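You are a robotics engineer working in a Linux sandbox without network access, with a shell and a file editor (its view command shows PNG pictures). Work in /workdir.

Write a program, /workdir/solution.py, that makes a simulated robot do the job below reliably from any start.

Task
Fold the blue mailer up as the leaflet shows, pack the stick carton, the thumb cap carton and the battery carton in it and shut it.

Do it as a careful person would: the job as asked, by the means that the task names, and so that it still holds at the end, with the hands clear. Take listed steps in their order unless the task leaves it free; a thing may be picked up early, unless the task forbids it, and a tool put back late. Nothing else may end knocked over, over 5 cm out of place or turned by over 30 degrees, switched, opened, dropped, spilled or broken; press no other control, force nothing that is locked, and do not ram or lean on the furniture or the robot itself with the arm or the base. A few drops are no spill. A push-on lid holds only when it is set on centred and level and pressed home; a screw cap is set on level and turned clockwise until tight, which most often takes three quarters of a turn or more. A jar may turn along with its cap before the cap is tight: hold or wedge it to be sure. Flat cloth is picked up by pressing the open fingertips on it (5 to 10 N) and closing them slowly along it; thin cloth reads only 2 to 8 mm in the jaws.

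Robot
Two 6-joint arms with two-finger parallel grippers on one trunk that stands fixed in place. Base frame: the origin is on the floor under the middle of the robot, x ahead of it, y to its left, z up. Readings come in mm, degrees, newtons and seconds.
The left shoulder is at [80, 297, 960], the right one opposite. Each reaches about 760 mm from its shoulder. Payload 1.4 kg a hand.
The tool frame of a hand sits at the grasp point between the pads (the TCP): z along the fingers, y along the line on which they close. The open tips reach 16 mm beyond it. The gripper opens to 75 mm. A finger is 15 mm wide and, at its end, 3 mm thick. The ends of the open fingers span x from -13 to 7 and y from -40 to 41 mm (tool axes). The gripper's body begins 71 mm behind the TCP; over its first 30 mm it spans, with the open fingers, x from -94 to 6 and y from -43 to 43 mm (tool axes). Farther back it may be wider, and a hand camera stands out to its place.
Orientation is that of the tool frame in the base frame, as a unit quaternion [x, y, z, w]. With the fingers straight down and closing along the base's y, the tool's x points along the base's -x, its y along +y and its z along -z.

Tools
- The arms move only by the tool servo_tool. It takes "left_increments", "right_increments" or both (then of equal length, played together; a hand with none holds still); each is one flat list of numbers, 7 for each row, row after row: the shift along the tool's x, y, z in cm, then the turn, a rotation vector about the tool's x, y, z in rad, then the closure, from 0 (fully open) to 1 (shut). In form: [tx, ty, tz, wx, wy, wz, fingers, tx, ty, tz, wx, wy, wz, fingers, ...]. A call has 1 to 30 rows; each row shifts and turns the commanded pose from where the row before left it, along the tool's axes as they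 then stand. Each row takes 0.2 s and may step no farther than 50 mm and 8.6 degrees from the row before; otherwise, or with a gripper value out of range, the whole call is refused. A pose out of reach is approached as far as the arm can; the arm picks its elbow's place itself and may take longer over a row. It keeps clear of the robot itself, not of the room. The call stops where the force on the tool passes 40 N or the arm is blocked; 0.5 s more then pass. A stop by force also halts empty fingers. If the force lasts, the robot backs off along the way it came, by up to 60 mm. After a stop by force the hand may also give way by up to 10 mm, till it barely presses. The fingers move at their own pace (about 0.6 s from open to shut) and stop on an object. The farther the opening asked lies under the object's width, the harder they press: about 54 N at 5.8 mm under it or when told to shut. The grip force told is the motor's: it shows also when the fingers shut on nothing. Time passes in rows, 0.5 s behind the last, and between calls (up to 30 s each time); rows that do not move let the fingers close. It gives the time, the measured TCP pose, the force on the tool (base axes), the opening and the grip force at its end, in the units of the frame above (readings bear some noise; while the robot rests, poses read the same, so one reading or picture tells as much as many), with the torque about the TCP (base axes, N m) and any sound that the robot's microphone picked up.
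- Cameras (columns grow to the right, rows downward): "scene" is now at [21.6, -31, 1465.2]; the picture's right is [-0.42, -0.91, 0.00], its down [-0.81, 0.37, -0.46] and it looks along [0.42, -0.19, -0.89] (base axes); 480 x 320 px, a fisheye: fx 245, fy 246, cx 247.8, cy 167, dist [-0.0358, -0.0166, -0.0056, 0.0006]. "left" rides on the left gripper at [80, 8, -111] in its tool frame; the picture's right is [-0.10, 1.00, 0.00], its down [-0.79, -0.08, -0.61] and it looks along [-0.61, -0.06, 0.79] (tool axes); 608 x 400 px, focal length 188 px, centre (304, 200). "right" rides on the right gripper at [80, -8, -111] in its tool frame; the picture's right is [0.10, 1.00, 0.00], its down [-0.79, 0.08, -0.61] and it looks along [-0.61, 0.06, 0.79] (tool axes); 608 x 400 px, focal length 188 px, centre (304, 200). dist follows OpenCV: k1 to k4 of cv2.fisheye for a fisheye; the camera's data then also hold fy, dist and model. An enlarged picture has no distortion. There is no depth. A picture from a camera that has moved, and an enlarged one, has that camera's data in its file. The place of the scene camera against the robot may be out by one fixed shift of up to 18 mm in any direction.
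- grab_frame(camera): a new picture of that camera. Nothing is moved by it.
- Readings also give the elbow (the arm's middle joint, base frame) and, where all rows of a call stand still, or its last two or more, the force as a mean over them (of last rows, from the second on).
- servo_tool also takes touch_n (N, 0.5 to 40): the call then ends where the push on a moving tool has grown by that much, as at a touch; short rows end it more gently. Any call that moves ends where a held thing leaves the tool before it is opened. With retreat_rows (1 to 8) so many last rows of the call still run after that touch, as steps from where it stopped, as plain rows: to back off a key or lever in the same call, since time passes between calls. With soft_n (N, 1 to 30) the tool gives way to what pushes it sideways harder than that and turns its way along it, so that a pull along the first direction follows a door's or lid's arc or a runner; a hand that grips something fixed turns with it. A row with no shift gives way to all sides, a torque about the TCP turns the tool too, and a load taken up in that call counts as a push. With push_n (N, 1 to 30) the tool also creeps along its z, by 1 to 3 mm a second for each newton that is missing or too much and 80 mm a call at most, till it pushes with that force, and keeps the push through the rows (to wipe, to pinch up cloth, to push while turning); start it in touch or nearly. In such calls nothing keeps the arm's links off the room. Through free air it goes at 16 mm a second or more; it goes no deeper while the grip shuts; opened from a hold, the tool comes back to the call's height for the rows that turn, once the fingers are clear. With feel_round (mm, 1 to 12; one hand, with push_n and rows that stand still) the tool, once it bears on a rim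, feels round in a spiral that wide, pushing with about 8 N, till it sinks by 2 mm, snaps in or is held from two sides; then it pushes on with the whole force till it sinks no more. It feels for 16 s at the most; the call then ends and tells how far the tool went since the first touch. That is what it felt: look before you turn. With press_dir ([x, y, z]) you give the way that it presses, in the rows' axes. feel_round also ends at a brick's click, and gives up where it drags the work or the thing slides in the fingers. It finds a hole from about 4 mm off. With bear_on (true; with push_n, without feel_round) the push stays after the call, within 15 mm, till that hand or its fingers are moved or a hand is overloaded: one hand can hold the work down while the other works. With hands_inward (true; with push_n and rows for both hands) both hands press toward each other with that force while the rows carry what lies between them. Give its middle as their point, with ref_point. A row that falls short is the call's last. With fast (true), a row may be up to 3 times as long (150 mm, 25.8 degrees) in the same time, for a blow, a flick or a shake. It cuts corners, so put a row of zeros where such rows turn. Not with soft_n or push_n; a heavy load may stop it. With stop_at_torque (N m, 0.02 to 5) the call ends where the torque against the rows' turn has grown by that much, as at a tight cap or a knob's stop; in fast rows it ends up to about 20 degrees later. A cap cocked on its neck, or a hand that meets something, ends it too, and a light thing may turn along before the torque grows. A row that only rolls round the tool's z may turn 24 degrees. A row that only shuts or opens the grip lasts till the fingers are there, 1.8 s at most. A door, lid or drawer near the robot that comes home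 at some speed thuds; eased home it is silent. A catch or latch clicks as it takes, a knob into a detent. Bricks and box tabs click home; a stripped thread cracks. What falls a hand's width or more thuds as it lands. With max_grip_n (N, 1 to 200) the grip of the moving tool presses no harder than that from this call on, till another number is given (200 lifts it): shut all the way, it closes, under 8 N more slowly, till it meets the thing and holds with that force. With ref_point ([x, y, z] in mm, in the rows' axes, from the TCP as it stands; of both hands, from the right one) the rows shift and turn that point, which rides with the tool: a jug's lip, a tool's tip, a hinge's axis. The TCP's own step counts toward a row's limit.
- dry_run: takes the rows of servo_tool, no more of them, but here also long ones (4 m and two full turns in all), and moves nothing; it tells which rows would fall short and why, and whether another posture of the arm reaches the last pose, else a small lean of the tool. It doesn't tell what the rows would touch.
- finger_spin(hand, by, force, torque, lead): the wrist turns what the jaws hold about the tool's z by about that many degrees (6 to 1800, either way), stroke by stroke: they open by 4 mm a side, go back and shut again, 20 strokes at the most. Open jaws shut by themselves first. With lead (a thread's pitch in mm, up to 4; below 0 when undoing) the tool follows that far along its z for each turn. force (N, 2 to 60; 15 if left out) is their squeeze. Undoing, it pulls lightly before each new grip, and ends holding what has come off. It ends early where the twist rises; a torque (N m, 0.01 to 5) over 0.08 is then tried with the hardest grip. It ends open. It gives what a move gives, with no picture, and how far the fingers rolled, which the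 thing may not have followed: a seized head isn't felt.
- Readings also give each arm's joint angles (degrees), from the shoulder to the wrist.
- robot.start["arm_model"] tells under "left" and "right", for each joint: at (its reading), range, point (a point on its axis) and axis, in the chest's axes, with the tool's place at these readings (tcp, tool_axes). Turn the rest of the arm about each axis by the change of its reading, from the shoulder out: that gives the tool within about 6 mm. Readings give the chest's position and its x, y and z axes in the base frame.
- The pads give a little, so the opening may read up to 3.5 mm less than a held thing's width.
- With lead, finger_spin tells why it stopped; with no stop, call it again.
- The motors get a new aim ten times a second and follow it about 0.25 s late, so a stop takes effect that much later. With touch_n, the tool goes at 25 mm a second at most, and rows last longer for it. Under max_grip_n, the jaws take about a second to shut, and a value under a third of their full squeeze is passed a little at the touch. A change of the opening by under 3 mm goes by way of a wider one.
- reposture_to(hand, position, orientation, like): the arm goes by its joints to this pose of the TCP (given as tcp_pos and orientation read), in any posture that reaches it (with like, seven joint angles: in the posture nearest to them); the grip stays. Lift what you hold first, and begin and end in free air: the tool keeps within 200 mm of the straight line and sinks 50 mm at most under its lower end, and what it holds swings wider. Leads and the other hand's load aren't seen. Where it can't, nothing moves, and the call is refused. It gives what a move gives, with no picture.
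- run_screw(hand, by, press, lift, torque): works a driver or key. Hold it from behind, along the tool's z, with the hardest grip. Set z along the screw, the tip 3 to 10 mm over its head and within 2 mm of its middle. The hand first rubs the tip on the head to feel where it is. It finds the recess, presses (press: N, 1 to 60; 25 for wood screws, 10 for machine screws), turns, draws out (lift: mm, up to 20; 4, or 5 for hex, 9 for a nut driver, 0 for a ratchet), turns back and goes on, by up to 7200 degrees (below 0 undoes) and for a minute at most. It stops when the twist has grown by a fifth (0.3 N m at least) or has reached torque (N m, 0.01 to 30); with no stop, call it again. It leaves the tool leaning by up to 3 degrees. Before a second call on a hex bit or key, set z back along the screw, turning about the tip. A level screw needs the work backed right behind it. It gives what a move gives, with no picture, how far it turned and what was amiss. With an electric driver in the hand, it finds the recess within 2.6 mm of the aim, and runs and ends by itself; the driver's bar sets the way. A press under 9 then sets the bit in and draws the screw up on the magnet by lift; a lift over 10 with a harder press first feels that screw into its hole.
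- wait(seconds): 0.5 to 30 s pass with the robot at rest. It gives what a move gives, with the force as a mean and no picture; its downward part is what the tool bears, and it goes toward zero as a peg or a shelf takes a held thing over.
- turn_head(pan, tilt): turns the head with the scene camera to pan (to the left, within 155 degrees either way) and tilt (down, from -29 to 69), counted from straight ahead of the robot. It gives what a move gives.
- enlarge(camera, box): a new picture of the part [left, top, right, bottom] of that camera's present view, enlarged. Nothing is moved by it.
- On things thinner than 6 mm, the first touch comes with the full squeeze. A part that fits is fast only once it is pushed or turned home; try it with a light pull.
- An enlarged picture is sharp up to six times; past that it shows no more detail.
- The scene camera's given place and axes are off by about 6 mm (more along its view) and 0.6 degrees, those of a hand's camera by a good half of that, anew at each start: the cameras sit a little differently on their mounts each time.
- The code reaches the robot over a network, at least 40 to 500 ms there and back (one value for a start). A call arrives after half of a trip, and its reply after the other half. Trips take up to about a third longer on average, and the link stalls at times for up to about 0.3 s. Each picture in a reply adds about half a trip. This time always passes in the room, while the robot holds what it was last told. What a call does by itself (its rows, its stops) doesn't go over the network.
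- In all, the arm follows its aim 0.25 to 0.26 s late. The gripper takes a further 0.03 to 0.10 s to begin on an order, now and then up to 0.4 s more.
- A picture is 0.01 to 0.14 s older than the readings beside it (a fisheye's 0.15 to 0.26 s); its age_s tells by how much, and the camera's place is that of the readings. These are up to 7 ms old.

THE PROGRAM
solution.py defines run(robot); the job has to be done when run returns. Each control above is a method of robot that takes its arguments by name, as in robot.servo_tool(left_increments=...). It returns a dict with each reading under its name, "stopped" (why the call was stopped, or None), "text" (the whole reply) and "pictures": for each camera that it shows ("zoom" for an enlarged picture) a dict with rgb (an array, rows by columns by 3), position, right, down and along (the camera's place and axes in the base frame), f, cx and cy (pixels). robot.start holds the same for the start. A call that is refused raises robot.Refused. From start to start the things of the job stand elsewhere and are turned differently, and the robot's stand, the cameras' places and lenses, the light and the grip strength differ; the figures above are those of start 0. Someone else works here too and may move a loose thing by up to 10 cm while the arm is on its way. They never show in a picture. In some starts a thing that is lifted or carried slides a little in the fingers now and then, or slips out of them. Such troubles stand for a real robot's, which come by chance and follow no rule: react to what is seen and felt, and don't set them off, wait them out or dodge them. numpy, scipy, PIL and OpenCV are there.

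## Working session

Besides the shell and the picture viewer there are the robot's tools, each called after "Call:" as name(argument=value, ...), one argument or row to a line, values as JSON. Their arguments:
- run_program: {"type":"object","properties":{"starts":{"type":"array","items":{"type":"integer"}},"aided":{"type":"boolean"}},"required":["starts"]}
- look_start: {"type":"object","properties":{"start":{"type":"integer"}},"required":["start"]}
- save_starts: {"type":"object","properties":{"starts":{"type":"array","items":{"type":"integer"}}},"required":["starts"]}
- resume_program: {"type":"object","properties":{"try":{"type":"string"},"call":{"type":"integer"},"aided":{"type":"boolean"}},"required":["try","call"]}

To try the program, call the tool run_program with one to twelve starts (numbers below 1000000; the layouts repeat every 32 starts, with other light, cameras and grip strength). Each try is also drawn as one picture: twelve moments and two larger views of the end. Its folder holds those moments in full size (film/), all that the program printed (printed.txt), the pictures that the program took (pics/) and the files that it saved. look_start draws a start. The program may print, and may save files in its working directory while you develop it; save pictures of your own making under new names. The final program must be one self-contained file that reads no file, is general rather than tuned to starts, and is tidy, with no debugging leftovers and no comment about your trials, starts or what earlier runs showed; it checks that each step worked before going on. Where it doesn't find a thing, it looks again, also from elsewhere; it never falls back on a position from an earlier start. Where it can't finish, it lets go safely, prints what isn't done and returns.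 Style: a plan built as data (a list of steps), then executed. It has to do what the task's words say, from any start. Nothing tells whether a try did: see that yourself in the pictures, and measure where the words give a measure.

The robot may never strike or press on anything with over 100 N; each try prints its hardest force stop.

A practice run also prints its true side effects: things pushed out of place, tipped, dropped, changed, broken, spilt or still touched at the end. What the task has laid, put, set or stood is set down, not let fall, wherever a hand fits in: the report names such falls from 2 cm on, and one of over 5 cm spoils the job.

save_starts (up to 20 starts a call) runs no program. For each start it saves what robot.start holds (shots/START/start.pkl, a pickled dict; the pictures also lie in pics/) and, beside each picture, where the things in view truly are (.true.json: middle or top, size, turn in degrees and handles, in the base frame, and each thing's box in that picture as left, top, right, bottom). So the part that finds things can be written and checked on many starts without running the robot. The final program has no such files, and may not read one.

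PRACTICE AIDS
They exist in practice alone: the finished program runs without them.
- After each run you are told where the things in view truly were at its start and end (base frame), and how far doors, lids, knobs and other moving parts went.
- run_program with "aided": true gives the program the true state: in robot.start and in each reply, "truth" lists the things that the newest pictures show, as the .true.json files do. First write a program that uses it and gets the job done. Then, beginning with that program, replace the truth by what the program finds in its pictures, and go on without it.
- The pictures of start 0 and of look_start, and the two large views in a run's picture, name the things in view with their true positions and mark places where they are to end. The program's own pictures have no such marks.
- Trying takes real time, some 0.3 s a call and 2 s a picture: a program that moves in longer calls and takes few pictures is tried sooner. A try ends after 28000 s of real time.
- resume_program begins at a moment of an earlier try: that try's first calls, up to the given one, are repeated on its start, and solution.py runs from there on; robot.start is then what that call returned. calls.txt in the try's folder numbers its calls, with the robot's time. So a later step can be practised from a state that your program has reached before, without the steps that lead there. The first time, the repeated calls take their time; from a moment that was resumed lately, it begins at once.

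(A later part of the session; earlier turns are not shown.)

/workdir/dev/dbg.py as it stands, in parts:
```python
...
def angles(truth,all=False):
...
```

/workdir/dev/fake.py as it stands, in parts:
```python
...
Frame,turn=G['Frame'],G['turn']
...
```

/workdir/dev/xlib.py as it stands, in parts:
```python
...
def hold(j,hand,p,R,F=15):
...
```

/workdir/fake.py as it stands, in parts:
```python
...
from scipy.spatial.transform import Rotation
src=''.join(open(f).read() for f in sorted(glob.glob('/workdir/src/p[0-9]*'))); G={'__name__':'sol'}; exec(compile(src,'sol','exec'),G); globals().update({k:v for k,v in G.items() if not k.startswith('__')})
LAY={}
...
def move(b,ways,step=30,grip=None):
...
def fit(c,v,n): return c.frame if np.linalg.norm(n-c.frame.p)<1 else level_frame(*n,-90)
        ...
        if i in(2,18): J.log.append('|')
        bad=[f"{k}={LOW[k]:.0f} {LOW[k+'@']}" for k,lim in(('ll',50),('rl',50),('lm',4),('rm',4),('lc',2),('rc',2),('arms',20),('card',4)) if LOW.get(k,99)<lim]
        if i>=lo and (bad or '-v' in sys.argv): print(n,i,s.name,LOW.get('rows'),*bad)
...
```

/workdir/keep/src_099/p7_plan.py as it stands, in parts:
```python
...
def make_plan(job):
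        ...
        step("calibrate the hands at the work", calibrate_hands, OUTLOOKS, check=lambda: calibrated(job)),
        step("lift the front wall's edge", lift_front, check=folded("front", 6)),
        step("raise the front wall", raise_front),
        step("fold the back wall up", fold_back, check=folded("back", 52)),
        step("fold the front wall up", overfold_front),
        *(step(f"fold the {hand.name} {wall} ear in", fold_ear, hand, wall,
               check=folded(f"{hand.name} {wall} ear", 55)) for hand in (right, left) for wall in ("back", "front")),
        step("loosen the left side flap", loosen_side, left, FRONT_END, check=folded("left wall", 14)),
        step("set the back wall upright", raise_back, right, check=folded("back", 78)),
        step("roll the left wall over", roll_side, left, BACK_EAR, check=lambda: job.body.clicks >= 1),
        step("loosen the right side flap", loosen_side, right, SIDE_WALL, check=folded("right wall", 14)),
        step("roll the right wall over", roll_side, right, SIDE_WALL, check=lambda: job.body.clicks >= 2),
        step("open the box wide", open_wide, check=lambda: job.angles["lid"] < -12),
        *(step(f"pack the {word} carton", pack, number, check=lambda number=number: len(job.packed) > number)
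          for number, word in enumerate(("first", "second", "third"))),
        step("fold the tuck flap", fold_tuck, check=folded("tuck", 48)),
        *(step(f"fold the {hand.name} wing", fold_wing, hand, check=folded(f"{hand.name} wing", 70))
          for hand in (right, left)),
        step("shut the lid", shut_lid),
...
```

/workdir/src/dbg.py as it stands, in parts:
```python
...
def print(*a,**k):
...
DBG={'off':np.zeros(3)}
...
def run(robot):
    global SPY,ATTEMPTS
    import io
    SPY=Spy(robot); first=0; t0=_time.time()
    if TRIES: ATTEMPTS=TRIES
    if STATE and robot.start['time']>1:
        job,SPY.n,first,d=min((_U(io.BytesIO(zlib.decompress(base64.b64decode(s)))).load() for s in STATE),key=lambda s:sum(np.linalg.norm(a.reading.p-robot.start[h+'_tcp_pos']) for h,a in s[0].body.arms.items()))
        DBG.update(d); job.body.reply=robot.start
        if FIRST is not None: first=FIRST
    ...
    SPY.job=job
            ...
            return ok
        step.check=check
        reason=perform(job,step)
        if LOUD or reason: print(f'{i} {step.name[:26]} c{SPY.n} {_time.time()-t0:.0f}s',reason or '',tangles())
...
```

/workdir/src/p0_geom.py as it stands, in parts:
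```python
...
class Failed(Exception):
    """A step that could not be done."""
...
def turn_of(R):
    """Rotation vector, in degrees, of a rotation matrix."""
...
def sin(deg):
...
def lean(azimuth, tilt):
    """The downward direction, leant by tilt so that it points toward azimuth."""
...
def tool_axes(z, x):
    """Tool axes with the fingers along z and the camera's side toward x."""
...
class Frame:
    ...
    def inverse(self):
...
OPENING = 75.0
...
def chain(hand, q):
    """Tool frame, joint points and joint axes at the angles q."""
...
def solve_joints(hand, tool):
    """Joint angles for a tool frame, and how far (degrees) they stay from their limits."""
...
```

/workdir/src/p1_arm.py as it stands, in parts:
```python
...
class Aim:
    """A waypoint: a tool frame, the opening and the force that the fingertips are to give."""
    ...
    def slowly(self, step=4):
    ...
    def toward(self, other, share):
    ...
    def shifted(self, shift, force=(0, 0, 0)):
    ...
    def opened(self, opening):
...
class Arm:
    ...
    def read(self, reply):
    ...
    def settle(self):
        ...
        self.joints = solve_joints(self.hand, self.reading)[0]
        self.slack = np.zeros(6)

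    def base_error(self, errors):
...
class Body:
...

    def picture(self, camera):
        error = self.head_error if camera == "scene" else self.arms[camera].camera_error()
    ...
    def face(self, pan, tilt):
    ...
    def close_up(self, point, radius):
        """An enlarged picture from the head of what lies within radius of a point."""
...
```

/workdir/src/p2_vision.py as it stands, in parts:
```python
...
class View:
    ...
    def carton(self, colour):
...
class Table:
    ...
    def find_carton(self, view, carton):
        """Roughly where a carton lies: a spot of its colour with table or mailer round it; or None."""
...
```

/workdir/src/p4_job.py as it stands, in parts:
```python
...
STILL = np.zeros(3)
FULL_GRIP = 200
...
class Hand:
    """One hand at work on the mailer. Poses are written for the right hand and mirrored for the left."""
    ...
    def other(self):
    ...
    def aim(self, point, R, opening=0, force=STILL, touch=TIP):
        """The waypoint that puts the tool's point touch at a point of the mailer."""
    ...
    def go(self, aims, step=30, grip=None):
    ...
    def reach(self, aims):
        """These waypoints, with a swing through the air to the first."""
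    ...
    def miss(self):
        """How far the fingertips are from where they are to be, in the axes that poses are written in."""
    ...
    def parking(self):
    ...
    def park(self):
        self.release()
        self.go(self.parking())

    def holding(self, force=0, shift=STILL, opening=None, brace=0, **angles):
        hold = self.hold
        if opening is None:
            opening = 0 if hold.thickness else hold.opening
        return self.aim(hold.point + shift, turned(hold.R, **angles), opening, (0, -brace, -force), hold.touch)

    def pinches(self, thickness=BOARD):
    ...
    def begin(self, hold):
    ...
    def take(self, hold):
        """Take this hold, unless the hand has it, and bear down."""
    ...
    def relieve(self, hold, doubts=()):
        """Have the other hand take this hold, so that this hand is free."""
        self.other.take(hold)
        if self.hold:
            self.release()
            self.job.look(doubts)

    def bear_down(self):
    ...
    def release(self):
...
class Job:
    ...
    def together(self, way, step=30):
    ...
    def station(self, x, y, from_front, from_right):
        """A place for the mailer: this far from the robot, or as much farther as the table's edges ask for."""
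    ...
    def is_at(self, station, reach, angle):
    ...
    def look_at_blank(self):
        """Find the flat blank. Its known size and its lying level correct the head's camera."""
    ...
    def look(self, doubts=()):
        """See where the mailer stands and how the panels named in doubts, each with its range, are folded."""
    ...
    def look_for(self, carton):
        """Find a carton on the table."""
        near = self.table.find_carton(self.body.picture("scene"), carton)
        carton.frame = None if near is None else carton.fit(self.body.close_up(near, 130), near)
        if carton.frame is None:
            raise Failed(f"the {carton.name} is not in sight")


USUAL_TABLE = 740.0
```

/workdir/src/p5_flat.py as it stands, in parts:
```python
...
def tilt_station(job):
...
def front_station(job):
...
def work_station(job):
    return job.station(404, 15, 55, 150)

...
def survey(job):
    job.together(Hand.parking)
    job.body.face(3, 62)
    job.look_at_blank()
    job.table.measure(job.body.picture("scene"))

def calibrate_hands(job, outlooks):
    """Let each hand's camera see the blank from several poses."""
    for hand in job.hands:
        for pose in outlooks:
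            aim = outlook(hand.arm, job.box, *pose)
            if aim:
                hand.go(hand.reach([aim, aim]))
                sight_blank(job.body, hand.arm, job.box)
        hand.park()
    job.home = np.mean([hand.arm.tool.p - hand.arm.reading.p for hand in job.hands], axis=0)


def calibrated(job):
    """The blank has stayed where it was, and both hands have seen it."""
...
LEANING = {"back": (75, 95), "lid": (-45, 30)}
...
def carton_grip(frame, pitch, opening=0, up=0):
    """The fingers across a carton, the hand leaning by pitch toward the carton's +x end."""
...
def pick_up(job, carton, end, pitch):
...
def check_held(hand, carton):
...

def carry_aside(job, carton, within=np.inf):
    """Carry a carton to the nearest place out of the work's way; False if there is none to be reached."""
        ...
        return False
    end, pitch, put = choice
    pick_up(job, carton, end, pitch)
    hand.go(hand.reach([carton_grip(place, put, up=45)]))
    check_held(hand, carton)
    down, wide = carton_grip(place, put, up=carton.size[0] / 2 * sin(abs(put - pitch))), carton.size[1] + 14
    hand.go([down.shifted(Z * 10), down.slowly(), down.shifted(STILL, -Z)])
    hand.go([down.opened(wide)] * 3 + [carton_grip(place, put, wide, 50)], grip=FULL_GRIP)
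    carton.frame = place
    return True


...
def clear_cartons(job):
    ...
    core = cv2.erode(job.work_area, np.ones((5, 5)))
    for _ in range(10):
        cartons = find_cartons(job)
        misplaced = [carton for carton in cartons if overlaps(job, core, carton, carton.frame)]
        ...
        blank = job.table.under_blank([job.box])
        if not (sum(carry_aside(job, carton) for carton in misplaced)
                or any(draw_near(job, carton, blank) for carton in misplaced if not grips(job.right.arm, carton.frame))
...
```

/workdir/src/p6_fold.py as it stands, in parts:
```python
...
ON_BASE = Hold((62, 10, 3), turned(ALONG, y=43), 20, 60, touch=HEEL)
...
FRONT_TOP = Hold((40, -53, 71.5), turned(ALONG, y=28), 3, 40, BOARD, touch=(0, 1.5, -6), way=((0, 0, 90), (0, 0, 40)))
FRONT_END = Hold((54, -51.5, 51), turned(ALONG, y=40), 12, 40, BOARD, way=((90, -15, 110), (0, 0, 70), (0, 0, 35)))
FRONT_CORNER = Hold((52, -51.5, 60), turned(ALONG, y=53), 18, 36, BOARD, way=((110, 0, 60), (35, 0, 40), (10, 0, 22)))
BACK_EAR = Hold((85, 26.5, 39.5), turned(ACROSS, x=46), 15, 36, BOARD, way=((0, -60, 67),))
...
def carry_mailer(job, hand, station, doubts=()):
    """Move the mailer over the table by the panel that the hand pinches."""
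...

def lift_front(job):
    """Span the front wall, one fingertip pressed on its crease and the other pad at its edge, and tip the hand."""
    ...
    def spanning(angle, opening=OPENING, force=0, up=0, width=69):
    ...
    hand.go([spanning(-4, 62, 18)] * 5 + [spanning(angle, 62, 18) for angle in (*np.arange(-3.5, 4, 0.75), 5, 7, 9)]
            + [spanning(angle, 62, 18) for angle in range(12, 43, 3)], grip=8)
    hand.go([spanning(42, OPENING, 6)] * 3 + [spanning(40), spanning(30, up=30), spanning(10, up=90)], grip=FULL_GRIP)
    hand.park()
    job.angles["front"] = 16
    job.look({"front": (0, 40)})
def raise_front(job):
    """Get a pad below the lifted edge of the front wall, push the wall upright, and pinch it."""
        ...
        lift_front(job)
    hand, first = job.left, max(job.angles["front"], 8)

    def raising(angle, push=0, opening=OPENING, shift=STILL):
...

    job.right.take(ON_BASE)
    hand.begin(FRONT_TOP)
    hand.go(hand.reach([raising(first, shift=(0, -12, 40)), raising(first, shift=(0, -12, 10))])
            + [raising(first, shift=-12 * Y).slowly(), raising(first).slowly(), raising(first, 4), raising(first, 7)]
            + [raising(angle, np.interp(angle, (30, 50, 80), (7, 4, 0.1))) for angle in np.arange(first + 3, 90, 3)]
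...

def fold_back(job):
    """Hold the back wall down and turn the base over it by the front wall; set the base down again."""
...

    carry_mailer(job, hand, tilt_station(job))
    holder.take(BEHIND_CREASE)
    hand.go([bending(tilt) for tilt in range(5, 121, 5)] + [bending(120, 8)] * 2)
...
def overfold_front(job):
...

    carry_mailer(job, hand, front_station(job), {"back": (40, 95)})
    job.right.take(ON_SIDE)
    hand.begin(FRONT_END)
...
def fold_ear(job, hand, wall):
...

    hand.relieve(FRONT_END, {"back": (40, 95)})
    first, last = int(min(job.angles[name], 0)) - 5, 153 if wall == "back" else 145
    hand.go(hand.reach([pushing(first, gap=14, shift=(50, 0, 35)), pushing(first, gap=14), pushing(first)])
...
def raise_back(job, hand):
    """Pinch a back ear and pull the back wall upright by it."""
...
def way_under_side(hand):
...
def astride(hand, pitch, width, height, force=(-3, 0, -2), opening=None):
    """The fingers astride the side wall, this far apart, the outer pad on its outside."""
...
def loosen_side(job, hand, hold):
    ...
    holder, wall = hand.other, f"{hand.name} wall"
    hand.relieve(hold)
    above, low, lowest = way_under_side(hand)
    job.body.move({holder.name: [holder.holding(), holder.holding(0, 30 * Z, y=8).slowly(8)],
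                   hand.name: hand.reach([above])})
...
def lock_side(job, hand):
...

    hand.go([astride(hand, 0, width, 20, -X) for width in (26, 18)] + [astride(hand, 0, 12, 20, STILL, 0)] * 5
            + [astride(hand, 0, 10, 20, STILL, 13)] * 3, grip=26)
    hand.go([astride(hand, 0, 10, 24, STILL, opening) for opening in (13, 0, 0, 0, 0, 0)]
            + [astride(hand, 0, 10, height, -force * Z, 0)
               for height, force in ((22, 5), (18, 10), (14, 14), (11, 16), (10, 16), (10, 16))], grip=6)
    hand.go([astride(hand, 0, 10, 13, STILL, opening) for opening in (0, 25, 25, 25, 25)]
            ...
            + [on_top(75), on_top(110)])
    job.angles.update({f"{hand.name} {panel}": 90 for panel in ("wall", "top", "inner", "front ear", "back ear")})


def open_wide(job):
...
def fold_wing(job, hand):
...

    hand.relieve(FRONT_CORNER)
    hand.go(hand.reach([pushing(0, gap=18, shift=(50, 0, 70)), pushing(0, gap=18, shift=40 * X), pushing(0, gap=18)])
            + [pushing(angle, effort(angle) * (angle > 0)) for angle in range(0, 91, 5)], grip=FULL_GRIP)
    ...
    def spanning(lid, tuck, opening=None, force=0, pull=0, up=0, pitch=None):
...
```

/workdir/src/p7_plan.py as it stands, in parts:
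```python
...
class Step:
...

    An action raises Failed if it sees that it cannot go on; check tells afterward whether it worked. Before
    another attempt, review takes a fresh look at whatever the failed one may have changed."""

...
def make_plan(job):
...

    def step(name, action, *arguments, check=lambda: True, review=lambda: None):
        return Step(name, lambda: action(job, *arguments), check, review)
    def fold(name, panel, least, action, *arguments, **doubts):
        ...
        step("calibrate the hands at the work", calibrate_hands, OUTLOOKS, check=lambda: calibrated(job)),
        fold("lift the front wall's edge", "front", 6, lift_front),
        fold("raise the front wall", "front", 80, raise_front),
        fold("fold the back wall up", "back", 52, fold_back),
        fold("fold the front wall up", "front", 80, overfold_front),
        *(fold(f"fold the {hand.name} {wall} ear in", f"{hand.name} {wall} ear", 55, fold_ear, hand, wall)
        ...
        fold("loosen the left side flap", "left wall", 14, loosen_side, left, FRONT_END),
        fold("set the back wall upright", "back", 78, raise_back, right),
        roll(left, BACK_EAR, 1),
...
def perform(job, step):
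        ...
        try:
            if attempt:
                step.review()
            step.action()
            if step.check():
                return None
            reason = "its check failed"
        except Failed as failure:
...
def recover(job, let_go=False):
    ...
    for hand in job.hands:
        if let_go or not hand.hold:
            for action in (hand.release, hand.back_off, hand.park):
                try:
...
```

```bash
cd /workdir
python3 - <<'E'
def sub(p,*pairs):
    p='/workdir/src/'+p; s=open(p).read()
    for a,b in pairs:
        assert s.count(a)==1,(p,a,s.count(a)); s=s.replace(a,b)
    open(p,'w').write(s)
open('/workdir/ed.py','w').write('''def sub(p,*pairs):
    import glob
    p=glob.glob('/workdir/src/'+p+'*')[0]; s=open(p).read()
    for a,b in pairs:
        assert s.count(a)==1,(p,a,s.count(a)); s=s.replace(a,b)
    open(p,'w').write(s)
def func(p,name,new,indent=''):
    """replace a whole def"""
    import glob,re
    p=glob.glob('/workdir/src/'+p+'*')[0]; s=open(p).read()
    m=re.search(r'^'+indent+r'def '+name+r'\\(.*?(?=^'+(indent+r'(?=\\S)|^(?=\\S)' if indent else r'(?=\\S)')+r'|\\Z)',s,re.S|re.M) 
    a=m.start(); m2=re.compile(r'\\n+(?=^ {0,%d}\\S)|\\n+\\Z'%len(indent),re.M).search(s,a+5)
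    open(p,'w').write(s[:a]+new.strip('\\n')+s[m2.start():])
''')
sub('p1_arm.py',
('''        self.slack = np.zeros(6)
''','''        self.slack, self.sure = np.zeros(6), False
'''),
('''    def picture(self, camera):''','''    def find_command(self, hand):
        """After a stop the commanded pose is known only roughly: come to rest from two sides and correct it."""
        arm, misses = self.arms[hand], []
        here = arm.aim
        for swing in (1.5, -1.5):
            aside = Aim(chain(hand, solve_joints(hand, here.tool)[0] + swing)[0], here.opening)
            self.move({hand: [aside, aside, here, here]})
            misses.append(arm.reading @ chain(hand, arm.joints)[0].inverse())
        print("   resync", hand, [m(arm.reading.p) - arm.reading.p for m in misses], [turn_of(m.R).round(1).tolist() for m in misses])  # DBG
        arm.command, arm.sure = misses[0].toward(misses[1], 0.5) @ arm.command, True

    def picture(self, camera):'''))
sub('p4_job.py',
('''        self.release()
        self.go(self.parking())
''','''        self.release()
        self.go(self.parking())
        if not self.arm.sure:
            self.job.body.find_command(self.name)
'''),
('''            self.release()
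            self.begin(hold)
''','''            self.free()
            self.begin(hold)
'''),
('''        if self.hold:
            self.release()
            self.job.look(doubts)
''','''        if self.hold:
            self.free()
            self.job.look(doubts)
'''),
('''    def holding(self, force=0''','''    def free(self):
        """Let go, and be ready for exact work."""
        self.release()
        if not self.arm.sure:
            self.park()

    def holding(self, force=0'''),
('force=0, shift=STILL, opening=None, brace=0, **angles','force=0, shift=STILL, opening=None, **angles'),
('opening, (0, -brace, -force), hold.touch)','opening, -force * Z, hold.touch)'),
('''        near = self.table.find_carton(self.body.picture("scene"), carton)
        carton.frame = None if near is None else carton.fit(self.body.close_up(near, 130), near)
        if carton.frame is None:
            raise Failed(f"the {carton.name} is not in sight")
''','''        near = self.table.find_carton(self.body.picture("scene"), carton)
        carton.frame = None if near is None else carton.fit(self.body.close_up(near, 130), near)
        for place in LOOKOUTS:
            if carton.frame is None:
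                self.right.go(self.right.reach([Aim(Frame(place, tool_axes(lean(20, 25), -X)))] * 2))
                view = self.body.picture("right")
                near = self.table.find_carton(view, carton)
                carton.frame = None if near is None else carton.fit(view, near)
                self.right.park()
        if carton.frame is None:
            raise Failed(f"the {carton.name} is not in sight")
'''),
('USUAL_TABLE = 740.0\n','USUAL_TABLE = 740.0\nLOOKOUTS = ((470, -170, 930), (560, -90, 930), (380, -250, 930))\n'),
)
sub('p5_flat.py',
('job.station(404, 15, 55, 150)','job.station(396, 15, 55, 150)'),
('''    job.together(Hand.parking)
    job.body.face(3, 62)
    job.look_at_blank()
''','''    for hand in job.hands:
        hand.park()
    job.body.face(3, 62)
    job.look_at_blank()
'''),
('''    end, pitch, put = choice
    pick_up(job, carton, end, pitch)
    hand.go(hand.reach([carton_grip(place, put, up=45)]))
    check_held(hand, carton)
    down, wide = carton_grip(place, put, up=carton.size[0] / 2 * sin(abs(put - pitch))), carton.size[1] + 14
    hand.go([down.shifted(Z * 10), down.slowly(), down.shifted(STILL, -Z)])
    hand.go([down.opened(wide)] * 3 + [carton_grip(place, put, wide, 50)], grip=FULL_GRIP)
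    carton.frame = place
    return True
''','''    end, pitch, put = choice
    pick_up(job, carton, end, pitch)
    if not lower(hand, carton, place, put, pitch):
        place, put = carton.frame @ Frame(R=turn(Z * end)), pitch
        lower(hand, carton, place, put, pitch)
    wide = carton.size[1] + 14
    hand.go([hand.arm.aim.opened(wide)] * 3 + [carton_grip(place, put, wide, 50)], grip=FULL_GRIP)
    carton.frame = place
    return True
'''),
('''def carry_aside(job''','''def lower(hand, carton, place, put, pitch):
    """Carry the carton to a place and lower it; if something else lies there, raise it again and give False."""
    above, down = (carton_grip(place, put, up=up) for up in (45, carton.size[0] / 2 * sin(abs(put - pitch))))
    hand.go(hand.reach([above]))
    check_held(hand, carton)
    hand.go([down.shifted(Z * 22), down.slowly(), down.shifted(STILL, -Z)])
    if hand.miss()[2] > 9:
        hand.go([above])
        return False
    return True


def carry_aside(job'''),
('for _ in range(10):\n        cartons','for _ in range(12):\n        cartons'),
('if not (sum(carry_aside(job, carton) for carton in misplaced)','if not (any(carry_aside(job, carton) for carton in misplaced)'),
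)
sub('p6_fold.py',
('for angle in range(12, 43, 3)], grip=8)','for angle in range(12, 37, 3)], grip=8)'),
('[spanning(42, OPENING, 6)] * 3 + [spanning(40), spanning(30, up=30)','[spanning(36, OPENING, 6)] * 3 + [spanning(34), spanning(25, up=30)'),
('job.angles["front"] = 16','job.angles["front"] = 13'),
('''    hand, first = job.left, max(job.angles["front"], 8)
''','''    hand, first = job.left, np.clip(job.angles["front"], 8, 88)
'''),
('''    job.right.take(ON_BASE)
    hand.begin(FRONT_TOP)
''','''    job.right.take(ON_BASE)
    hand.free()
    hand.begin(FRONT_TOP)
'''),
('''def fold_back(job):''','''def hold_front(job):
    """See that the left hand has the front wall upright by its top."""
    if job.left.hold is not FRONT_TOP:
        job.left.park()
        job.look({"front": (0, 110), "back": (0, 95)})
        raise_front(job)


def fold_back(job):'''),
('''    carry_mailer(job, hand, tilt_station(job))
''','''    hold_front(job)
    carry_mailer(job, hand, tilt_station(job))
'''),
('''    carry_mailer(job, hand, front_station(job), {"back": (40, 95)})
''','''    hold_front(job)
    carry_mailer(job, hand, front_station(job), {"back": (40, 95)})
'''),
('''def lift_front(job):''','''def steady(job, hand, hold, doubts=()):
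    """Free this hand, the other holding the mailer; bring the mailer back if it has strayed."""
    hand.relieve(hold, doubts)
    if not job.is_at(work_station(job), 14, 6):
        carry_mailer(job, hand.other, work_station(job), doubts)


def lift_front(job):'''),
('''    hand.relieve(FRONT_END, {"back": (40, 95)})
    first, last''','''    steady(job, hand, FRONT_END, {"back": (40, 95)})
    first, last'''),
('''    hand.relieve(FRONT_END, {"back": (40, 95)})
    first = job''','''    steady(job, hand, FRONT_END, {"back": (40, 95)})
    first = job'''),
('''    hand.relieve(hold)
    above, low, lowest = way_under_side(hand)
    job.body.move''','''    steady(job, hand, hold)
    above, low, lowest = way_under_side(hand)
    job.body.move'''),
('''    hand.relieve(hold)
    above, low, lowest = way_under_side(hand)
    hand.go(''','''    if hold is BACK_EAR:
        if hand.other.hold is not hold:
            raise_back(job, hand.other)
        hand.relieve(hold)
    else:
        steady(job, hand, hold)
    above, low, lowest = way_under_side(hand)
    hand.go('''),
('''    hand.go([astride(hand, 0, width, 20, -X) for width in (26, 18)] + [astride(hand, 0, 12, 20, STILL, 0)] * 5
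            + [astride(hand, 0, 10, 20, STILL, 13)] * 3, grip=26)
''','''    hand.go([astride(hand, 0, width, 20, -X) for width in (26, 18)] + [astride(hand, 0, 11, 20, STILL, 0)] * 5, grip=26)
    hand.go([hand.arm.aim.opened(13)] * 2)
'''),
('((22, 5), (18, 10), (14, 14), (11, 16), (10, 16), (10, 16))','((22, 4), (19, 8), (16, 11), (13, 14), (11, 15), (10, 15), (10, 15))'),
('''    job.angles.update({f"{hand.name} {panel}": 90 for panel in ("wall", "top", "inner", "front ear", "back ear")})
''','''    job.angles.update({f"{hand.name} {panel}": 90 for panel in ("wall", "top", "inner", "front ear", "back ear")})
    job.look({f"{hand.name} wall": (30, 95)})
'''),
('''    hand.relieve(FRONT_CORNER)
''','''    steady(job, hand, FRONT_CORNER, LEANING)
'''),
)
sub('p7_plan.py',
('''    An action raises Failed if it sees that it cannot go on; check tells afterward whether it worked. Before
    another attempt, review takes a fresh look at whatever the failed one may have changed."""''',
'''    An action raises Failed if it sees or feels that it has not worked; check, if there is one, tests the outcome.
    Before another attempt, review takes a fresh look at whatever the failed one may have changed."""'''),
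('check=lambda: True, review','check=None, review'),
('''        fold("lift the front wall's edge", "front", 6, lift_front),
        fold("raise the front wall", "front", 80, raise_front),
''','''        fold("lift the front wall's edge", "front", 8, lift_front),
        step("raise the front wall", hold_front),
'''),
('''        fold("fold the front wall up", "front", 80, overfold_front),''','''        step("fold the front wall up", overfold_front, review=lambda: job.look({"back": (40, 95)})),'''),
('''fold("set the back wall upright", "back", 78, raise_back, right),''','''step("set the back wall upright", raise_back, right,
             check=lambda: right.hold is BACK_EAR and job.angles["back"] >= 80,
             review=lambda: job.look({"back": (40, 100), "right back ear": (30, 120)})),'''),
('''            if attempt:
                step.review()
            step.action()
            if step.check():
                return None
''','''            for hand in job.hands:
                if not hand.hold:
                    hand.free()
            if attempt:
                step.review()
                if step.check and step.check():
                    return None
            step.action()
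            if not step.check or step.check():
                return None
'''),
('if let_go or not hand.hold:','if let_go or not hand.hold or not (hand.hold.thickness and hand.pinches(hand.hold.thickness)):'),
('for action in (hand.release, hand.back_off, hand.park):','for action in (hand.release, hand.back_off, hand.park)[not let_go:]:'),
)
sub('dbg.py',('        step.check=check\n','        if chk: step.check=check\n'))
E
sed -i "s/(('ll',50),('rl',50),/(('ll',-38),('rl',-38),/" fake.py; python3 fake.py 21 16 10 | cut -c1-200
```

```text
   resync right [array([ 0.00000000e+00,  0.00000000e+00, -1.13686838e-13]), array([ 0.00000000e+00,  0.00000000e+00, -1.13686838e-13])] [[-0.0, 0.0, -0.0], [-0.0, 0.0, -0.0]]
   resync left [array([ 0.00000000e+00,  0.00000000e+00, -1.13686838e-13]), array([ 0.00000000e+00,  0.00000000e+00, -1.13686838e-13])] [[0.0, 0.0, 0.0], [0.0, 0.0, 0.0]]
21 c:w(620, -162) c:g(500, -174) c:o(614, -90) | |
   resync right [array([ 0.00000000e+00,  0.00000000e+00, -1.13686838e-13]), array([ 0.00000000e+00,  0.00000000e+00, -1.13686838e-13])] [[-0.0, -0.0, -0.0], [-0.0, -0.0, -0.0]]
   resync left [array([-5.68434189e-14, -5.68434189e-14, -1.13686838e-13]), array([-5.68434189e-14, -5.68434189e-14, -1.13686838e-13])] [[0.0, 0.0, 0.0], [0.0, 0.0, 0.0]]
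16 c:w(588, -270) | | d:o(609, -187)
   resync right [array([ 0.00000000e+00,  0.00000000e+00, -1.13686838e-13]), array([ 0.00000000e+00,  0.00000000e+00, -1.13686838e-13])] [[-0.0, 0.0, -0.0], [-0.0, 0.0, -0.0]]
   resync left [array([ 0.00000000e+00,  0.00000000e+00, -1.13686838e-13]), array([ 0.00000000e+00,  0.00000000e+00, -1.13686838e-13])] [[0.0, 0.0, 0.0], [0.0, 0.0, 0.0]]
10 c:o(512, -88) c:w(584, -88) d:g(564, 22) c:g(650, -88) | |
```

```bash
cd /workdir && ./mk.sh "LOUD=2"
```

```text
(no output)
```

Call:
run_program(
  starts=[0,1,3,9,10,13,16,20,22,25,29,31],
  aided=true,
)

```text
start 0: the program ran to its end; ended at 1188 s after 443 calls; force stops 0; side effects: order caps was dropped, not set down; order cell was dropped, not set down; thumb cap carton was let fall 6 cm into its place; battery carton was let fall 7 cm into its place; picture: runs/101_start0/film.png
truly, at the start (base frame, mm): blue mailer middle [409.0, 176.0, 741.0], turned -119.0 degrees; stick carton middle [423.0, -62.0, 748.0], turned 119.0 degrees; blue mailer inside top [413.0, 174.0, 743.0], turned -119.0 degrees; thumb cap carton middle [695.0, -47.0, 748.0], turned 136.0 degrees; battery carton middle [540.0, -68.0, 748.0], turned -167.0 degrees; blue mailer front wall middle [333.0, 218.0, 741.0], turned to 0.0 degrees (shut 90.0, open 0.0); blue mailer left front ear middle [386.0, 312.0, 741.0], turned to -0.0 degrees (shut 90.0, open 0.0); blue mailer left outer wall middle [469.0, 285.0, 741.0], turned to -0.0 degrees (shut 90.0, open 0.0); blue mailer left wall top middle [488.0, 319.0, 741.0], turned to -0.0 degrees (shut 90.0, open 0.0); blue mailer right front ear middle [282.0, 123.0, 741.0], turned to -0.0 degrees (shut 90.0, open 0.0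); blue mailer right inner wall middle [312.0, 0.0, 741.0], turned to -0.0 degrees (shut 90.0, open 0.0); blue mailer back wall middle [486.0, 134.0, 741.0], turned to -0.0 degrees (shut 90.0, open 0.0); blue mailer left inner wall middle [506.0, 352.0, 741.0], turned to -0.0 degrees (shut 90.0, open 0.0); blue mailer left back ear middle [536.0, 229.0, 741.0], turned to 0.0 degrees (shut 90.0, open 0.0); blue mailer right outer wall middle [349.0, 67.0, 741.0], turned to -0.0 degrees (shut 90.0, open 0.0); blue mailer right wall top middle [331.0, 33.0, 741.0], turned to -0.0 degrees (shut 90.0, open 0.0)
truly, at the end (base frame, mm): blue mailer middle [403.0, 13.0, 741.0], turned -90.0 degrees; stick carton middle [408.0, -20.0, 767.0], turned 1.0 degrees; blue mailer inside top [407.0, 13.0, 743.0], turned -90.0 degrees; thumb cap carton middle [415.0, -12.0, 784.0], turned 178.0 degrees; battery carton middle [395.0, -11.0, 751.0], turned 180.0 degrees; yellow lead middle [401.0, 474.0, 743.0]; black lead middle [401.0, 568.0, 743.0]; yellow plug middle [473.0, 451.0, 746.0], turned -90.0 degrees; yellow plug middle [473.0, 497.0, 746.0], turned -90.0 degrees; black plug middle [470.0, 545.0, 746.0], turned -90.0 degrees; black plug middle [470.0, 591.0, 746.0], turned -90.0 degrees; blue mailer right wall top middle [403.0, -72.0, 813.0], turned to 87.1 degrees (shut 90.0, open 0.0); red plug middle [473.0, 639.0, 746.0], turned -90.0 degrees; blue mailer right front ear middle [374.0, -72.0, 776.0], turned to 89.5 degrees (shut 90.0, open 0.0); blue mailer right outer wall middle [403.0, -75.0, 777.0], turned to 89.6 degrees (shut 90.0, open 0.0); blue mailer right lid wing middle [400.0, -61.0, 796.0], turned to 97.0 degrees (shut 90.0, open 0.0)
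truly, parts that move: blue mailer front wall turns from 90 (shut) to 0 (open) degrees: 0 at the start, -50.5 to 153.4 on the way, 89.2 at the end; blue mailer left front ear turns from 90 (shut) to 0 (open) degrees: -0 at the start, -46 to 163.4 on the way, 89.8 at the end; blue mailer left outer wall turns from 90 (shut) to 0 (open) degrees: -0 at the start, -2.9 to 90.4 on the way, 89.7 at the end; blue mailer left wall top turns from 90 (shut) to 0 (open) degrees: -0 at the start, -0 to 85.7 on the way, 83 at the end; blue mailer right front ear turns from 90 (shut) to 0 (open) degrees: -0 at the start, -46 to 160.4 on the way, 89.5 at the end; blue mailer right inner wall turns from 90 (shut) to 0 (open) degrees: -0 at the start, -0 to 110.8 on the way, 92.3 at the end; blue mailer back wall turns from 90 (shut) to 0 (open) degrees: -0 at the start, -0.3 to 139.3 on the way, 91.1 at the end; blue mailer left inner wall turns from 90 (shut) to 0 (open) degrees: -0 at the start, -0 to 112 on the way, 96.3 at the end
END

start 1: the program ran to its end; ended at 944 s after 358 calls; force stops 0; side effects: none; picture: runs/101_start1/film.png
truly, at the start (base frame, mm): blue mailer middle [354.0, 169.0, 741.0], turned -89.0 degrees; stick carton middle [537.0, -88.0, 748.0], turned -109.0 degrees; blue mailer inside top [358.0, 169.0, 743.0], turned -89.0 degrees; thumb cap carton middle [358.0, -127.0, 748.0], turned -134.0 degrees; battery carton middle [449.0, -27.0, 748.0], turned 172.0 degrees; blue mailer front wall middle [267.0, 167.0, 741.0], turned to 0.0 degrees (shut 90.0, open 0.0); blue mailer right front ear middle [270.0, 60.0, 741.0], turned to -0.0 degrees (shut 90.0, open 0.0); blue mailer right outer wall middle [355.0, 45.0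, 741.0], turned to -0.0 degrees (shut 90.0, open 0.0); blue mailer right inner wall middle [357.0, -32.0, 741.0], turned to -0.0 degrees (shut 90.0, open 0.0); blue mailer left front ear middle [266.0, 275.0, 741.0], turned to -0.0 degrees (shut 90.0, open 0.0); blue mailer right wall top middle [356.0, 6.0, 741.0], turned to -0.0 degrees (shut 90.0, open 0.0); blue mailer back wall middle [441.0, 170.0, 741.0], turned to -0.0 degrees (shut 90.0, open 0.0); blue mailer right back ear middle [441.0, 62.0, 741.0], turned to 0.0 degrees (shut 90.0, open 0.0); blue mailer left outer wall middle [352.0, 293.0, 741.0], turned to -0.0 degrees (shut 90.0, open 0.0); blue mailer left back ear middle [437.0, 278.0, 741.0], turned to 0.0 degrees (shut 90.0, open 0.0); blue mailer left wall top middle [351.0, 332.0, 741.0], turned to -0.0 degrees (shut 90.0, open 0.0)
truly, at the end (base frame, mm): blue mailer middle [372.0, 24.0, 741.0], turned -100.0 degrees; stick carton middle [374.0, 49.0, 751.0], turned 170.0 degrees; blue mailer inside top [376.0, 23.0, 743.0], turned -100.0 degrees; thumb cap carton middle [363.0, -4.0, 751.0], turned 171.0 degrees; battery carton middle [374.0, 21.0, 768.0], turned 169.0 degrees; yellow lead middle [352.0, 524.0, 743.0]; yellow plug middle [423.0, 501.0, 746.0], turned -90.0 degrees; yellow plug middle [423.0, 547.0, 746.0], turned -90.0 degrees; black lead middle [351.0, 618.0, 743.0]; blue mailer left lid wing middle [385.0, 98.0, 838.0], turned to 94.1 degrees (shut 90.0, open 0.0); blue mailer left wall top middle [386.0, 108.0, 813.0], turned to 87.4 degrees (shut 90.0, open 0.0); black plug middle [420.0, 595.0, 746.0], turned -90.0 degrees; blue mailer left front ear middle [359.0, 112.0, 775.0], turned to 90.0 degrees (shut 90.0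, open 0.0); blue mailer left outer wall middle [387.0, 111.0, 777.0], turned to 89.6 degrees (shut 90.0, open 0.0); blue mailer left inner wall middle [386.0, 104.0, 778.0], turned to 92.0 degrees (shut 90.0, open 0.0); black plug middle [420.0, 641.0, 746.0], turned -90.0 degrees
truly, parts that move: blue mailer front wall turns from 90 (shut) to 0 (open) degrees: 0 at the start, -48.9 to 149.4 on the way, 90.8 at the end; blue mailer right front ear turns from 90 (shut) to 0 (open) degrees: -0 at the start, -31 to 164.8 on the way, 89.5 at the end; blue mailer right outer wall turns from 90 (shut) to 0 (open) degrees: -0 at the start, -1.8 to 90.3 on the way, 89.7 at the end; blue mailer right inner wall turns from 90 (shut) to 0 (open) degrees: -0 at the start, -1.6 to 107.9 on the way, 96.6 at the end; blue mailer left front ear turns from 90 (shut) to 0 (open) degrees: -0 at the start, -31 to 167.4 on the way, 90 at the end; blue mailer right wall top turns from 90 (shut) to 0 (open) degrees: -0 at the start, -1.6 to 99 on the way, 82.7 at the end; blue mailer back wall turns from 90 (shut) to 0 (open) degrees: -0 at the start, -0.1 to 138.9 on the way, 87.2 at the end; blue mailer right back ear turns from 90 (shut) to 0 (open) degrees: 0 at the start, 0 to 137.2 on the way, 89.4 at the end
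END

start 3: the program ran to its end; ended at 806 s after 281 calls; force stops 0; side effects: spares box left side is still touched; spares box left inner is still touched; picture: runs/101_start3/film.png
truly, at the start (base frame, mm): blue mailer middle [429.0, 134.0, 741.0], turned -85.0 degrees; stick carton middle [584.0, -113.0, 748.0], turned 144.0 degrees; blue mailer inside top [433.0, 134.0, 743.0], turned -85.0 degrees; thumb cap carton middle [436.0, -159.0, 748.0], turned -103.0 degrees; battery carton middle [299.0, -177.0, 748.0], turned -157.0 degrees; blue mailer front wall middle [343.0, 126.0, 741.0], turned to 0.0 degrees (shut 90.0, open 0.0); blue mailer right inner wall middle [447.0, -66.0, 741.0], turned to -0.0 degrees (shut 90.0, open 0.0); blue mailer right front ear middle [354.0, 19.0, 741.0], turned to -0.0 degrees (shut 90.0, open 0.0); blue mailer right wall top middle [444.0, -28.0, 741.0], turned to -0.0 degrees (shut 90.0, open 0.0); blue mailer left front ear middle [334.0, 233.0, 741.0], turned to -0.0 degrees (shut 90.0, open 0.0); blue mailer right outer wall middle [440.0, 11.0, 741.0], turned to -0.0 degrees (shut 90.0, open 0.0); blue mailer left outer wall middle [418.0, 257.0, 741.0], turned to -0.0 degrees (shut 90.0, open 0.0); blue mailer left wall top middle [414.0, 296.0, 741.0], turned to -0.0 degrees (shut 90.0, open 0.0); blue mailer back wall middle [516.0, 142.0, 741.0], turned to -0.0 degrees (shut 90.0, open 0.0); blue mailer right back ear middle [524.0, 35.0, 741.0], turned to 0.0 degrees (shut 90.0, open 0.0); blue mailer left inner wall middle [411.0, 334.0, 741.0], turned to -0.0 degrees (shut 90.0, open 0.0)
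truly, at the end (base frame, mm): blue mailer middle [388.0, 12.0, 741.0], turned -92.0 degrees; stick carton middle [623.0, -173.0, 748.0], turned 142.0 degrees; blue mailer inside top [392.0, 12.0, 743.0], turned -92.0 degrees; thumb cap carton middle [550.0, -203.0, 748.0], turned 179.0 degrees; battery carton middle [494.0, -200.0, 748.0], turned 180.0 degrees; blue mailer left inner wall middle [391.0, 94.0, 779.0], turned to 98.6 degrees (shut 90.0, open 0.0); blue mailer left front ear middle [358.0, 98.0, 778.0], turned to 89.7 degrees (shut 90.0, open 0.0); blue mailer left outer wall middle [391.0, 100.0, 777.0], turned to 90.2 degrees (shut 90.0, open 0.0); blue mailer left wall top middle [391.0, 96.0, 813.0], turned to 81.8 degrees (shut 90.0, open 0.0); blue mailer left back ear middle [419.0, 96.0, 775.0], turned to 89.7 degrees (shut 90.0, open 0.0); blue mailer front wall middle [332.0, 14.0, 776.0], turned to 83.0 degrees (shut 90.0, open 0.0); blue mailer left lid wing middle [441.0, 113.0, 862.0], turned to -0.1 degrees (shut 90.0, open 0.0); blue mailer back wall middle [439.0, 10.0, 777.0], turned to 90.7 degrees (shut 90.0, open 0.0); blue mailer lid middle [438.0, 10.0, 862.0], turned to -0.1 degrees (shut 90.0, open 0.0); blue mailer right front ear middle [352.0, -72.0, 778.0], turned to 88.8 degrees (shut 90.0, open 0.0); blue mailer right back ear middle [413.0, -75.0, 775.0], turned to 86.7 degrees (shut 90.0, open 0.0)
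truly, parts that move: blue mailer front wall turns from 90 (shut) to 0 (open) degrees: 0 at the start, -48.3 to 140.4 on the way, 83 at the end; blue mailer right inner wall turns from 90 (shut) to 0 (open) degrees: -0 at the start, -1.6 to 66.2 on the way, 32.2 at the end; blue mailer right front ear turns from 90 (shut) to 0 (open) degrees: -0 at the start, -8.1 to 162.6 on the way, 88.8 at the end; blue mailer right wall top turns from 90 (shut) to 0 (open) degrees: -0 at the start, -1.6 to 91 on the way, 50.1 at the end; blue mailer left front ear turns from 90 (shut) to 0 (open) degrees: -0 at the start, -8.1 to 168 on the way, 89.7 at the end; blue mailer right outer wall turns from 90 (shut) to 0 (open) degrees: -0 at the start, -2.9 to 90.3 on the way, 90.2 at the end; blue mailer left outer wall turns from 90 (shut) to 0 (open) degrees: -0 at the start, -3 to 90.3 on the way, 90.2 at the end; blue mailer left wall top turns from 90 (shut) to 0 (open) degrees: -0 at the start, -0 to 90.1 on the way, 81.8 at the end
17 roll the right wall over a pose was out of reach

start 9: the program ran to its end; ended at 1217 s after 427 calls; force stops 0; side effects: none; picture: runs/101_start9/film.png
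truly, at the start (base frame, mm): blue mailer middle [460.0, 208.0, 741.0], turned -78.0 degrees; stick carton middle [478.0, -94.0, 748.0], turned 116.0 degrees; blue mailer inside top [463.0, 209.0, 743.0], turned -78.0 degrees; thumb cap carton middle [622.0, 16.0, 748.0], turned -96.0 degrees; battery carton middle [579.0, -106.0, 748.0], turned 85.0 degrees; blue mailer left front ear middle [353.0, 295.0, 741.0], turned to -0.0 degrees (shut 90.0, open 0.0); blue mailer front wall middle [375.0, 190.0, 741.0], turned to 0.0 degrees (shut 90.0, open 0.0); blue mailer left outer wall middle [433.0, 329.0, 741.0], turned to -0.0 degrees (shut 90.0, open 0.0); blue mailer left wall top middle [425.0, 367.0, 741.0], turned to -0.0 degrees (shut 90.0, open 0.0); blue mailer right front ear middle [399.0, 85.0, 741.0], turned to -0.0 degrees (shut 90.0, open 0.0); blue mailer left inner wall middle [417.0, 404.0, 741.0], turned to -0.0 degrees (shut 90.0, open 0.0); blue mailer left back ear middle [520.0, 332.0, 741.0], turned to 0.0 degrees (shut 90.0, open 0.0); blue mailer right outer wall middle [486.0, 87.0, 741.0], turned to -0.0 degrees (shut 90.0, open 0.0); blue mailer back wall middle [545.0, 227.0, 741.0], turned to -0.0 degrees (shut 90.0, open 0.0); blue mailer right wall top middle [494.0, 49.0, 741.0], turned to -0.0 degrees (shut 90.0, open 0.0); blue mailer right back ear middle [566.0, 121.0, 741.0], turned to 0.0 degrees (shut 90.0, open 0.0)
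truly, at the end (base frame, mm): blue mailer middle [393.0, 63.0, 741.0], turned -86.0 degrees; stick carton middle [397.0, 36.0, 751.0], turned 4.0 degrees; blue mailer inside top [397.0, 64.0, 743.0], turned -86.0 degrees; thumb cap carton middle [401.0, 67.0, 768.0], turned -177.0 degrees; battery carton middle [388.0, 87.0, 751.0], turned 4.0 degrees; yellow lead middle [452.0, 524.0, 743.0]; blue mailer left wall top middle [387.0, 148.0, 813.0], turned to 88.8 degrees (shut 90.0, open 0.0); blue mailer left lid wing middle [395.0, 137.0, 835.0], turned to 98.8 degrees (shut 90.0, open 0.0); blue mailer left front ear middle [359.0, 146.0, 775.0], turned to 90.0 degrees (shut 90.0, open 0.0); yellow plug middle [523.0, 501.0, 746.0], turned -90.0 degrees; blue mailer left outer wall middle [387.0, 152.0, 777.0], turned to 89.6 degrees (shut 90.0, open 0.0); blue mailer left inner wall middle [388.0, 145.0, 778.0], turned to 90.6 degrees (shut 90.0, open 0.0); black lead middle [451.0, 618.0, 743.0]; blue mailer left back ear middle [419.0, 151.0, 777.0], turned to 89.4 degrees (shut 90.0, open 0.0); yellow plug middle [523.0, 547.0, 746.0], turned -90.0 degrees; blue mailer tuck flap middle [359.0, 61.0, 879.0], turned to 71.6 degrees (shut 90.0, open 0.0)
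truly, parts that move: blue mailer left front ear turns from 90 (shut) to 0 (open) degrees: -0 at the start, -41.5 to 163.9 on the way, 90 at the end; blue mailer front wall turns from 90 (shut) to 0 (open) degrees: 0 at the start, -48.8 to 152.1 on the way, 91.1 at the end; blue mailer left outer wall turns from 90 (shut) to 0 (open) degrees: -0 at the start, -3 to 90.4 on the way, 89.6 at the end; blue mailer left wall top turns from 90 (shut) to 0 (open) degrees: -0 at the start, -0 to 97.9 on the way, 88.8 at the end; blue mailer right front ear turns from 90 (shut) to 0 (open) degrees: -0 at the start, -41.5 to 161.6 on the way, 89.5 at the end; blue mailer left inner wall turns from 90 (shut) to 0 (open) degrees: -0 at the start, -0 to 110.1 on the way, 90.6 at the end; blue mailer left back ear turns from 90 (shut) to 0 (open) degrees: 0 at the start, -1.7 to 141.6 on the way, 89.4 at the end; blue mailer right outer wall turns from 90 (shut) to 0 (open) degrees: -0 at the start, -2.9 to 90.3 on the way, 89.7 at the end
END

start 10: the program ran to its end; ended at 384 s after 179 calls; force stops 0; side effects: none; picture: runs/101_start10/film.png
truly, at the start (base frame, mm): blue mailer middle [397.0, 264.0, 741.0], turned -64.0 degrees; stick carton middle [379.0, 35.0, 748.0], turned -57.0 degrees; blue mailer inside top [400.0, 266.0, 743.0], turned -64.0 degrees; thumb cap carton middle [607.0, 49.0, 748.0], turned -13.0 degrees; battery carton middle [585.0, -53.0, 748.0], turned 18.0 degrees; blue mailer front wall middle [318.0, 227.0, 741.0], turned to 0.0 degrees (shut 90.0, open 0.0); blue mailer left front ear middle [273.0, 324.0, 741.0], turned to -0.0 degrees (shut 90.0, open 0.0); blue mailer left outer wall middle [343.0,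 376.0, 741.0], turned to -0.0 degrees (shut 90.0, open 0.0); blue mailer right front ear middle [366.0, 130.0, 741.0], turned to -0.0 degrees (shut 90.0, open 0.0); blue mailer left wall top middle [326.0, 411.0, 741.0], turned to -0.0 degrees (shut 90.0, open 0.0); blue mailer right outer wall middle [450.0, 152.0, 741.0], turned to -0.0 degrees (shut 90.0, open 0.0); blue mailer back wall middle [475.0, 302.0, 741.0], turned to -0.0 degrees (shut 90.0, open 0.0); blue mailer left back ear middle [427.0, 398.0, 741.0], turned to 0.0 degrees (shut 90.0, open 0.0); blue mailer left inner wall middle [310.0, 445.0, 741.0], turned to -0.0 degrees (shut 90.0, open 0.0); blue mailer right wall top middle [467.0, 117.0, 741.0], turned to -0.0 degrees (shut 90.0, open 0.0); blue mailer right back ear middle [520.0, 204.0, 741.0], turned to 0.0 degrees (shut 90.0, open 0.0)
truly, at the end (base frame, mm): blue mailer middle [370.0, 81.0, 742.0], turned -87.0 degrees; stick carton middle [510.0, -109.0, 748.0], turned -171.0 degrees; blue mailer inside top [374.0, 81.0, 743.0], turned -87.0 degrees; thumb cap carton middle [646.0, -102.0, 748.0], turned 2.0 degrees; battery carton middle [578.0, -103.0, 748.0], turned 0.0 degrees; blue mailer left inner wall middle [360.0, 281.0, 743.0], turned to -0.0 degrees (shut 90.0, open 0.0); blue mailer left wall top middle [362.0, 244.0, 742.0], turned to 0.0 degrees (shut 90.0, open 0.0); blue mailer left front ear middle [280.0, 184.0, 749.0], turned to 0.3 degrees (shut 90.0, open 0.0); blue mailer left outer wall middle [364.0, 205.0, 742.0], turned to 0.7 degrees (shut 90.0, open 0.0); yellow lead middle [402.0, 574.0, 743.0]; yellow plug middle [473.0, 551.0, 746.0], turned -90.0 degrees; blue mailer left back ear middle [450.0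, 193.0, 742.0], turned to 0.1 degrees (shut 90.0, open 0.0); yellow plug middle [473.0, 597.0, 746.0], turned -90.0 degrees; black lead middle [401.0, 668.0, 743.0]; blue mailer right inner wall middle [381.0, -120.0, 743.0], turned to 0.0 degrees (shut 90.0, open 0.0); blue mailer front wall middle [285.0, 76.0, 749.0], turned to 13.1 degrees (shut 90.0, open 0.0)
truly, parts that move: blue mailer front wall turns from 90 (shut) to 0 (open) degrees: 0 at the start, 0 to 39.4 on the way, 13.1 at the end; blue mailer left front ear turns from 90 (shut) to 0 (open) degrees: -0 at the start, -0 to 0.3 on the way, 0.3 at the end; blue mailer left outer wall turns from 90 (shut) to 0 (open) degrees: -0 at the start, -0 to 1.4 on the way, 0.7 at the end; blue mailer right front ear turns from 90 (shut) to 0 (open) degrees: -0 at the start, -0 to 0.4 on the way, 0.4 at the end; blue mailer left wall top turns from 90 (shut) to 0 (open) degrees: -0 at the start, -0 to 0.1 on the way, 0 at the end; blue mailer right outer wall turns from 90 (shut) to 0 (open) degrees: -0 at the start, -0 to 1.1 on the way, 0.7 at the end; blue mailer back wall turns from 90 (shut) to 0 (open) degrees: -0 at the start, -0.6 to -0 on the way, -0.1 at the end; blue mailer left back ear turns from 90 (shut) to 0 (open) degrees: 0 at the start, 0 to 0.1 on the way, 0.1 at the end
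5 lift the front wall's edge its check failed

start 13: the program ran to its end; ended at 1133 s after 395 calls; force stops 0; side effects: none; picture: runs/101_start13/film.png
truly, at the start (base frame, mm): blue mailer middle [452.0, 245.0, 741.0], turned -115.0 degrees; stick carton middle [478.0, 10.0, 748.0], turned -55.0 degrees; blue mailer inside top [455.0, 243.0, 743.0], turned -115.0 degrees; thumb cap carton middle [450.0, -126.0, 748.0], turned -134.0 degrees; battery carton middle [645.0, -27.0, 748.0], turned 172.0 degrees; blue mailer right front ear middle [328.0, 184.0, 741.0], turned to -0.0 degrees (shut 90.0, open 0.0); blue mailer front wall middle [373.0, 282.0, 741.0], turned to 0.0 degrees (shut 90.0, open 0.0); blue mailer right outer wall middle [398.0, 133.0, 741.0], turned to -0.0 degrees (shut 90.0, open 0.0); blue mailer right wall top middle [382.0, 98.0, 741.0], turned to -0.0 degrees (shut 90.0, open 0.0); blue mailer right inner wall middle [365.0, 63.0, 741.0], turned to -0.0 degrees (shut 90.0, open 0.0); blue mailer left front ear middle [421.0, 379.0, 741.0], turned to -0.0 degrees (shut 90.0, open 0.0); blue mailer right back ear middle [483.0, 111.0, 741.0], turned to 0.0 degrees (shut 90.0, open 0.0); blue mailer back wall middle [530.0, 207.0, 741.0], turned to -0.0 degrees (shut 90.0, open 0.0); blue mailer left outer wall middle [505.0, 357.0, 741.0], turned to -0.0 degrees (shut 90.0, open 0.0); blue mailer left wall top middle [522.0, 392.0, 741.0], turned to -0.0 degrees (shut 90.0, open 0.0); blue mailer left back ear middle [575.0, 305.0, 741.0], turned to 0.0 degrees (shut 90.0, open 0.0)
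truly, at the end (base frame, mm): blue mailer middle [396.0, 22.0, 741.0], turned -90.0 degrees; stick carton middle [395.0, 18.0, 767.0], turned 179.0 degrees; blue mailer inside top [400.0, 22.0, 743.0], turned -90.0 degrees; thumb cap carton middle [394.0, 45.0, 751.0], turned 178.0 degrees; battery carton middle [391.0, -8.0, 751.0], turned -179.0 degrees; yellow lead middle [402.0, 524.0, 743.0]; yellow plug middle [473.0, 501.0, 746.0], turned -90.0 degrees; yellow plug middle [473.0, 547.0, 746.0], turned -90.0 degrees; black lead middle [401.0, 618.0, 743.0]; black plug middle [470.0, 595.0, 746.0], turned -90.0 degrees; blue mailer left wall top middle [397.0, 107.0, 813.0], turned to 86.8 degrees (shut 90.0, open 0.0); blue mailer left front ear middle [367.0, 107.0, 776.0], turned to 89.9 degrees (shut 90.0, open 0.0); blue mailer left outer wall middle [397.0, 110.0, 777.0], turned to 89.6 degrees (shut 90.0, open 0.0); blue mailer left inner wall middle [397.0, 103.0, 778.0], turned to 92.6 degrees (shut 90.0, open 0.0); blue mailer left lid wing middle [397.0, 95.0, 787.0], turned to 97.4 degrees (shut 90.0, open 0.0); black plug middle [470.0, 641.0, 746.0], turned -90.0 degrees
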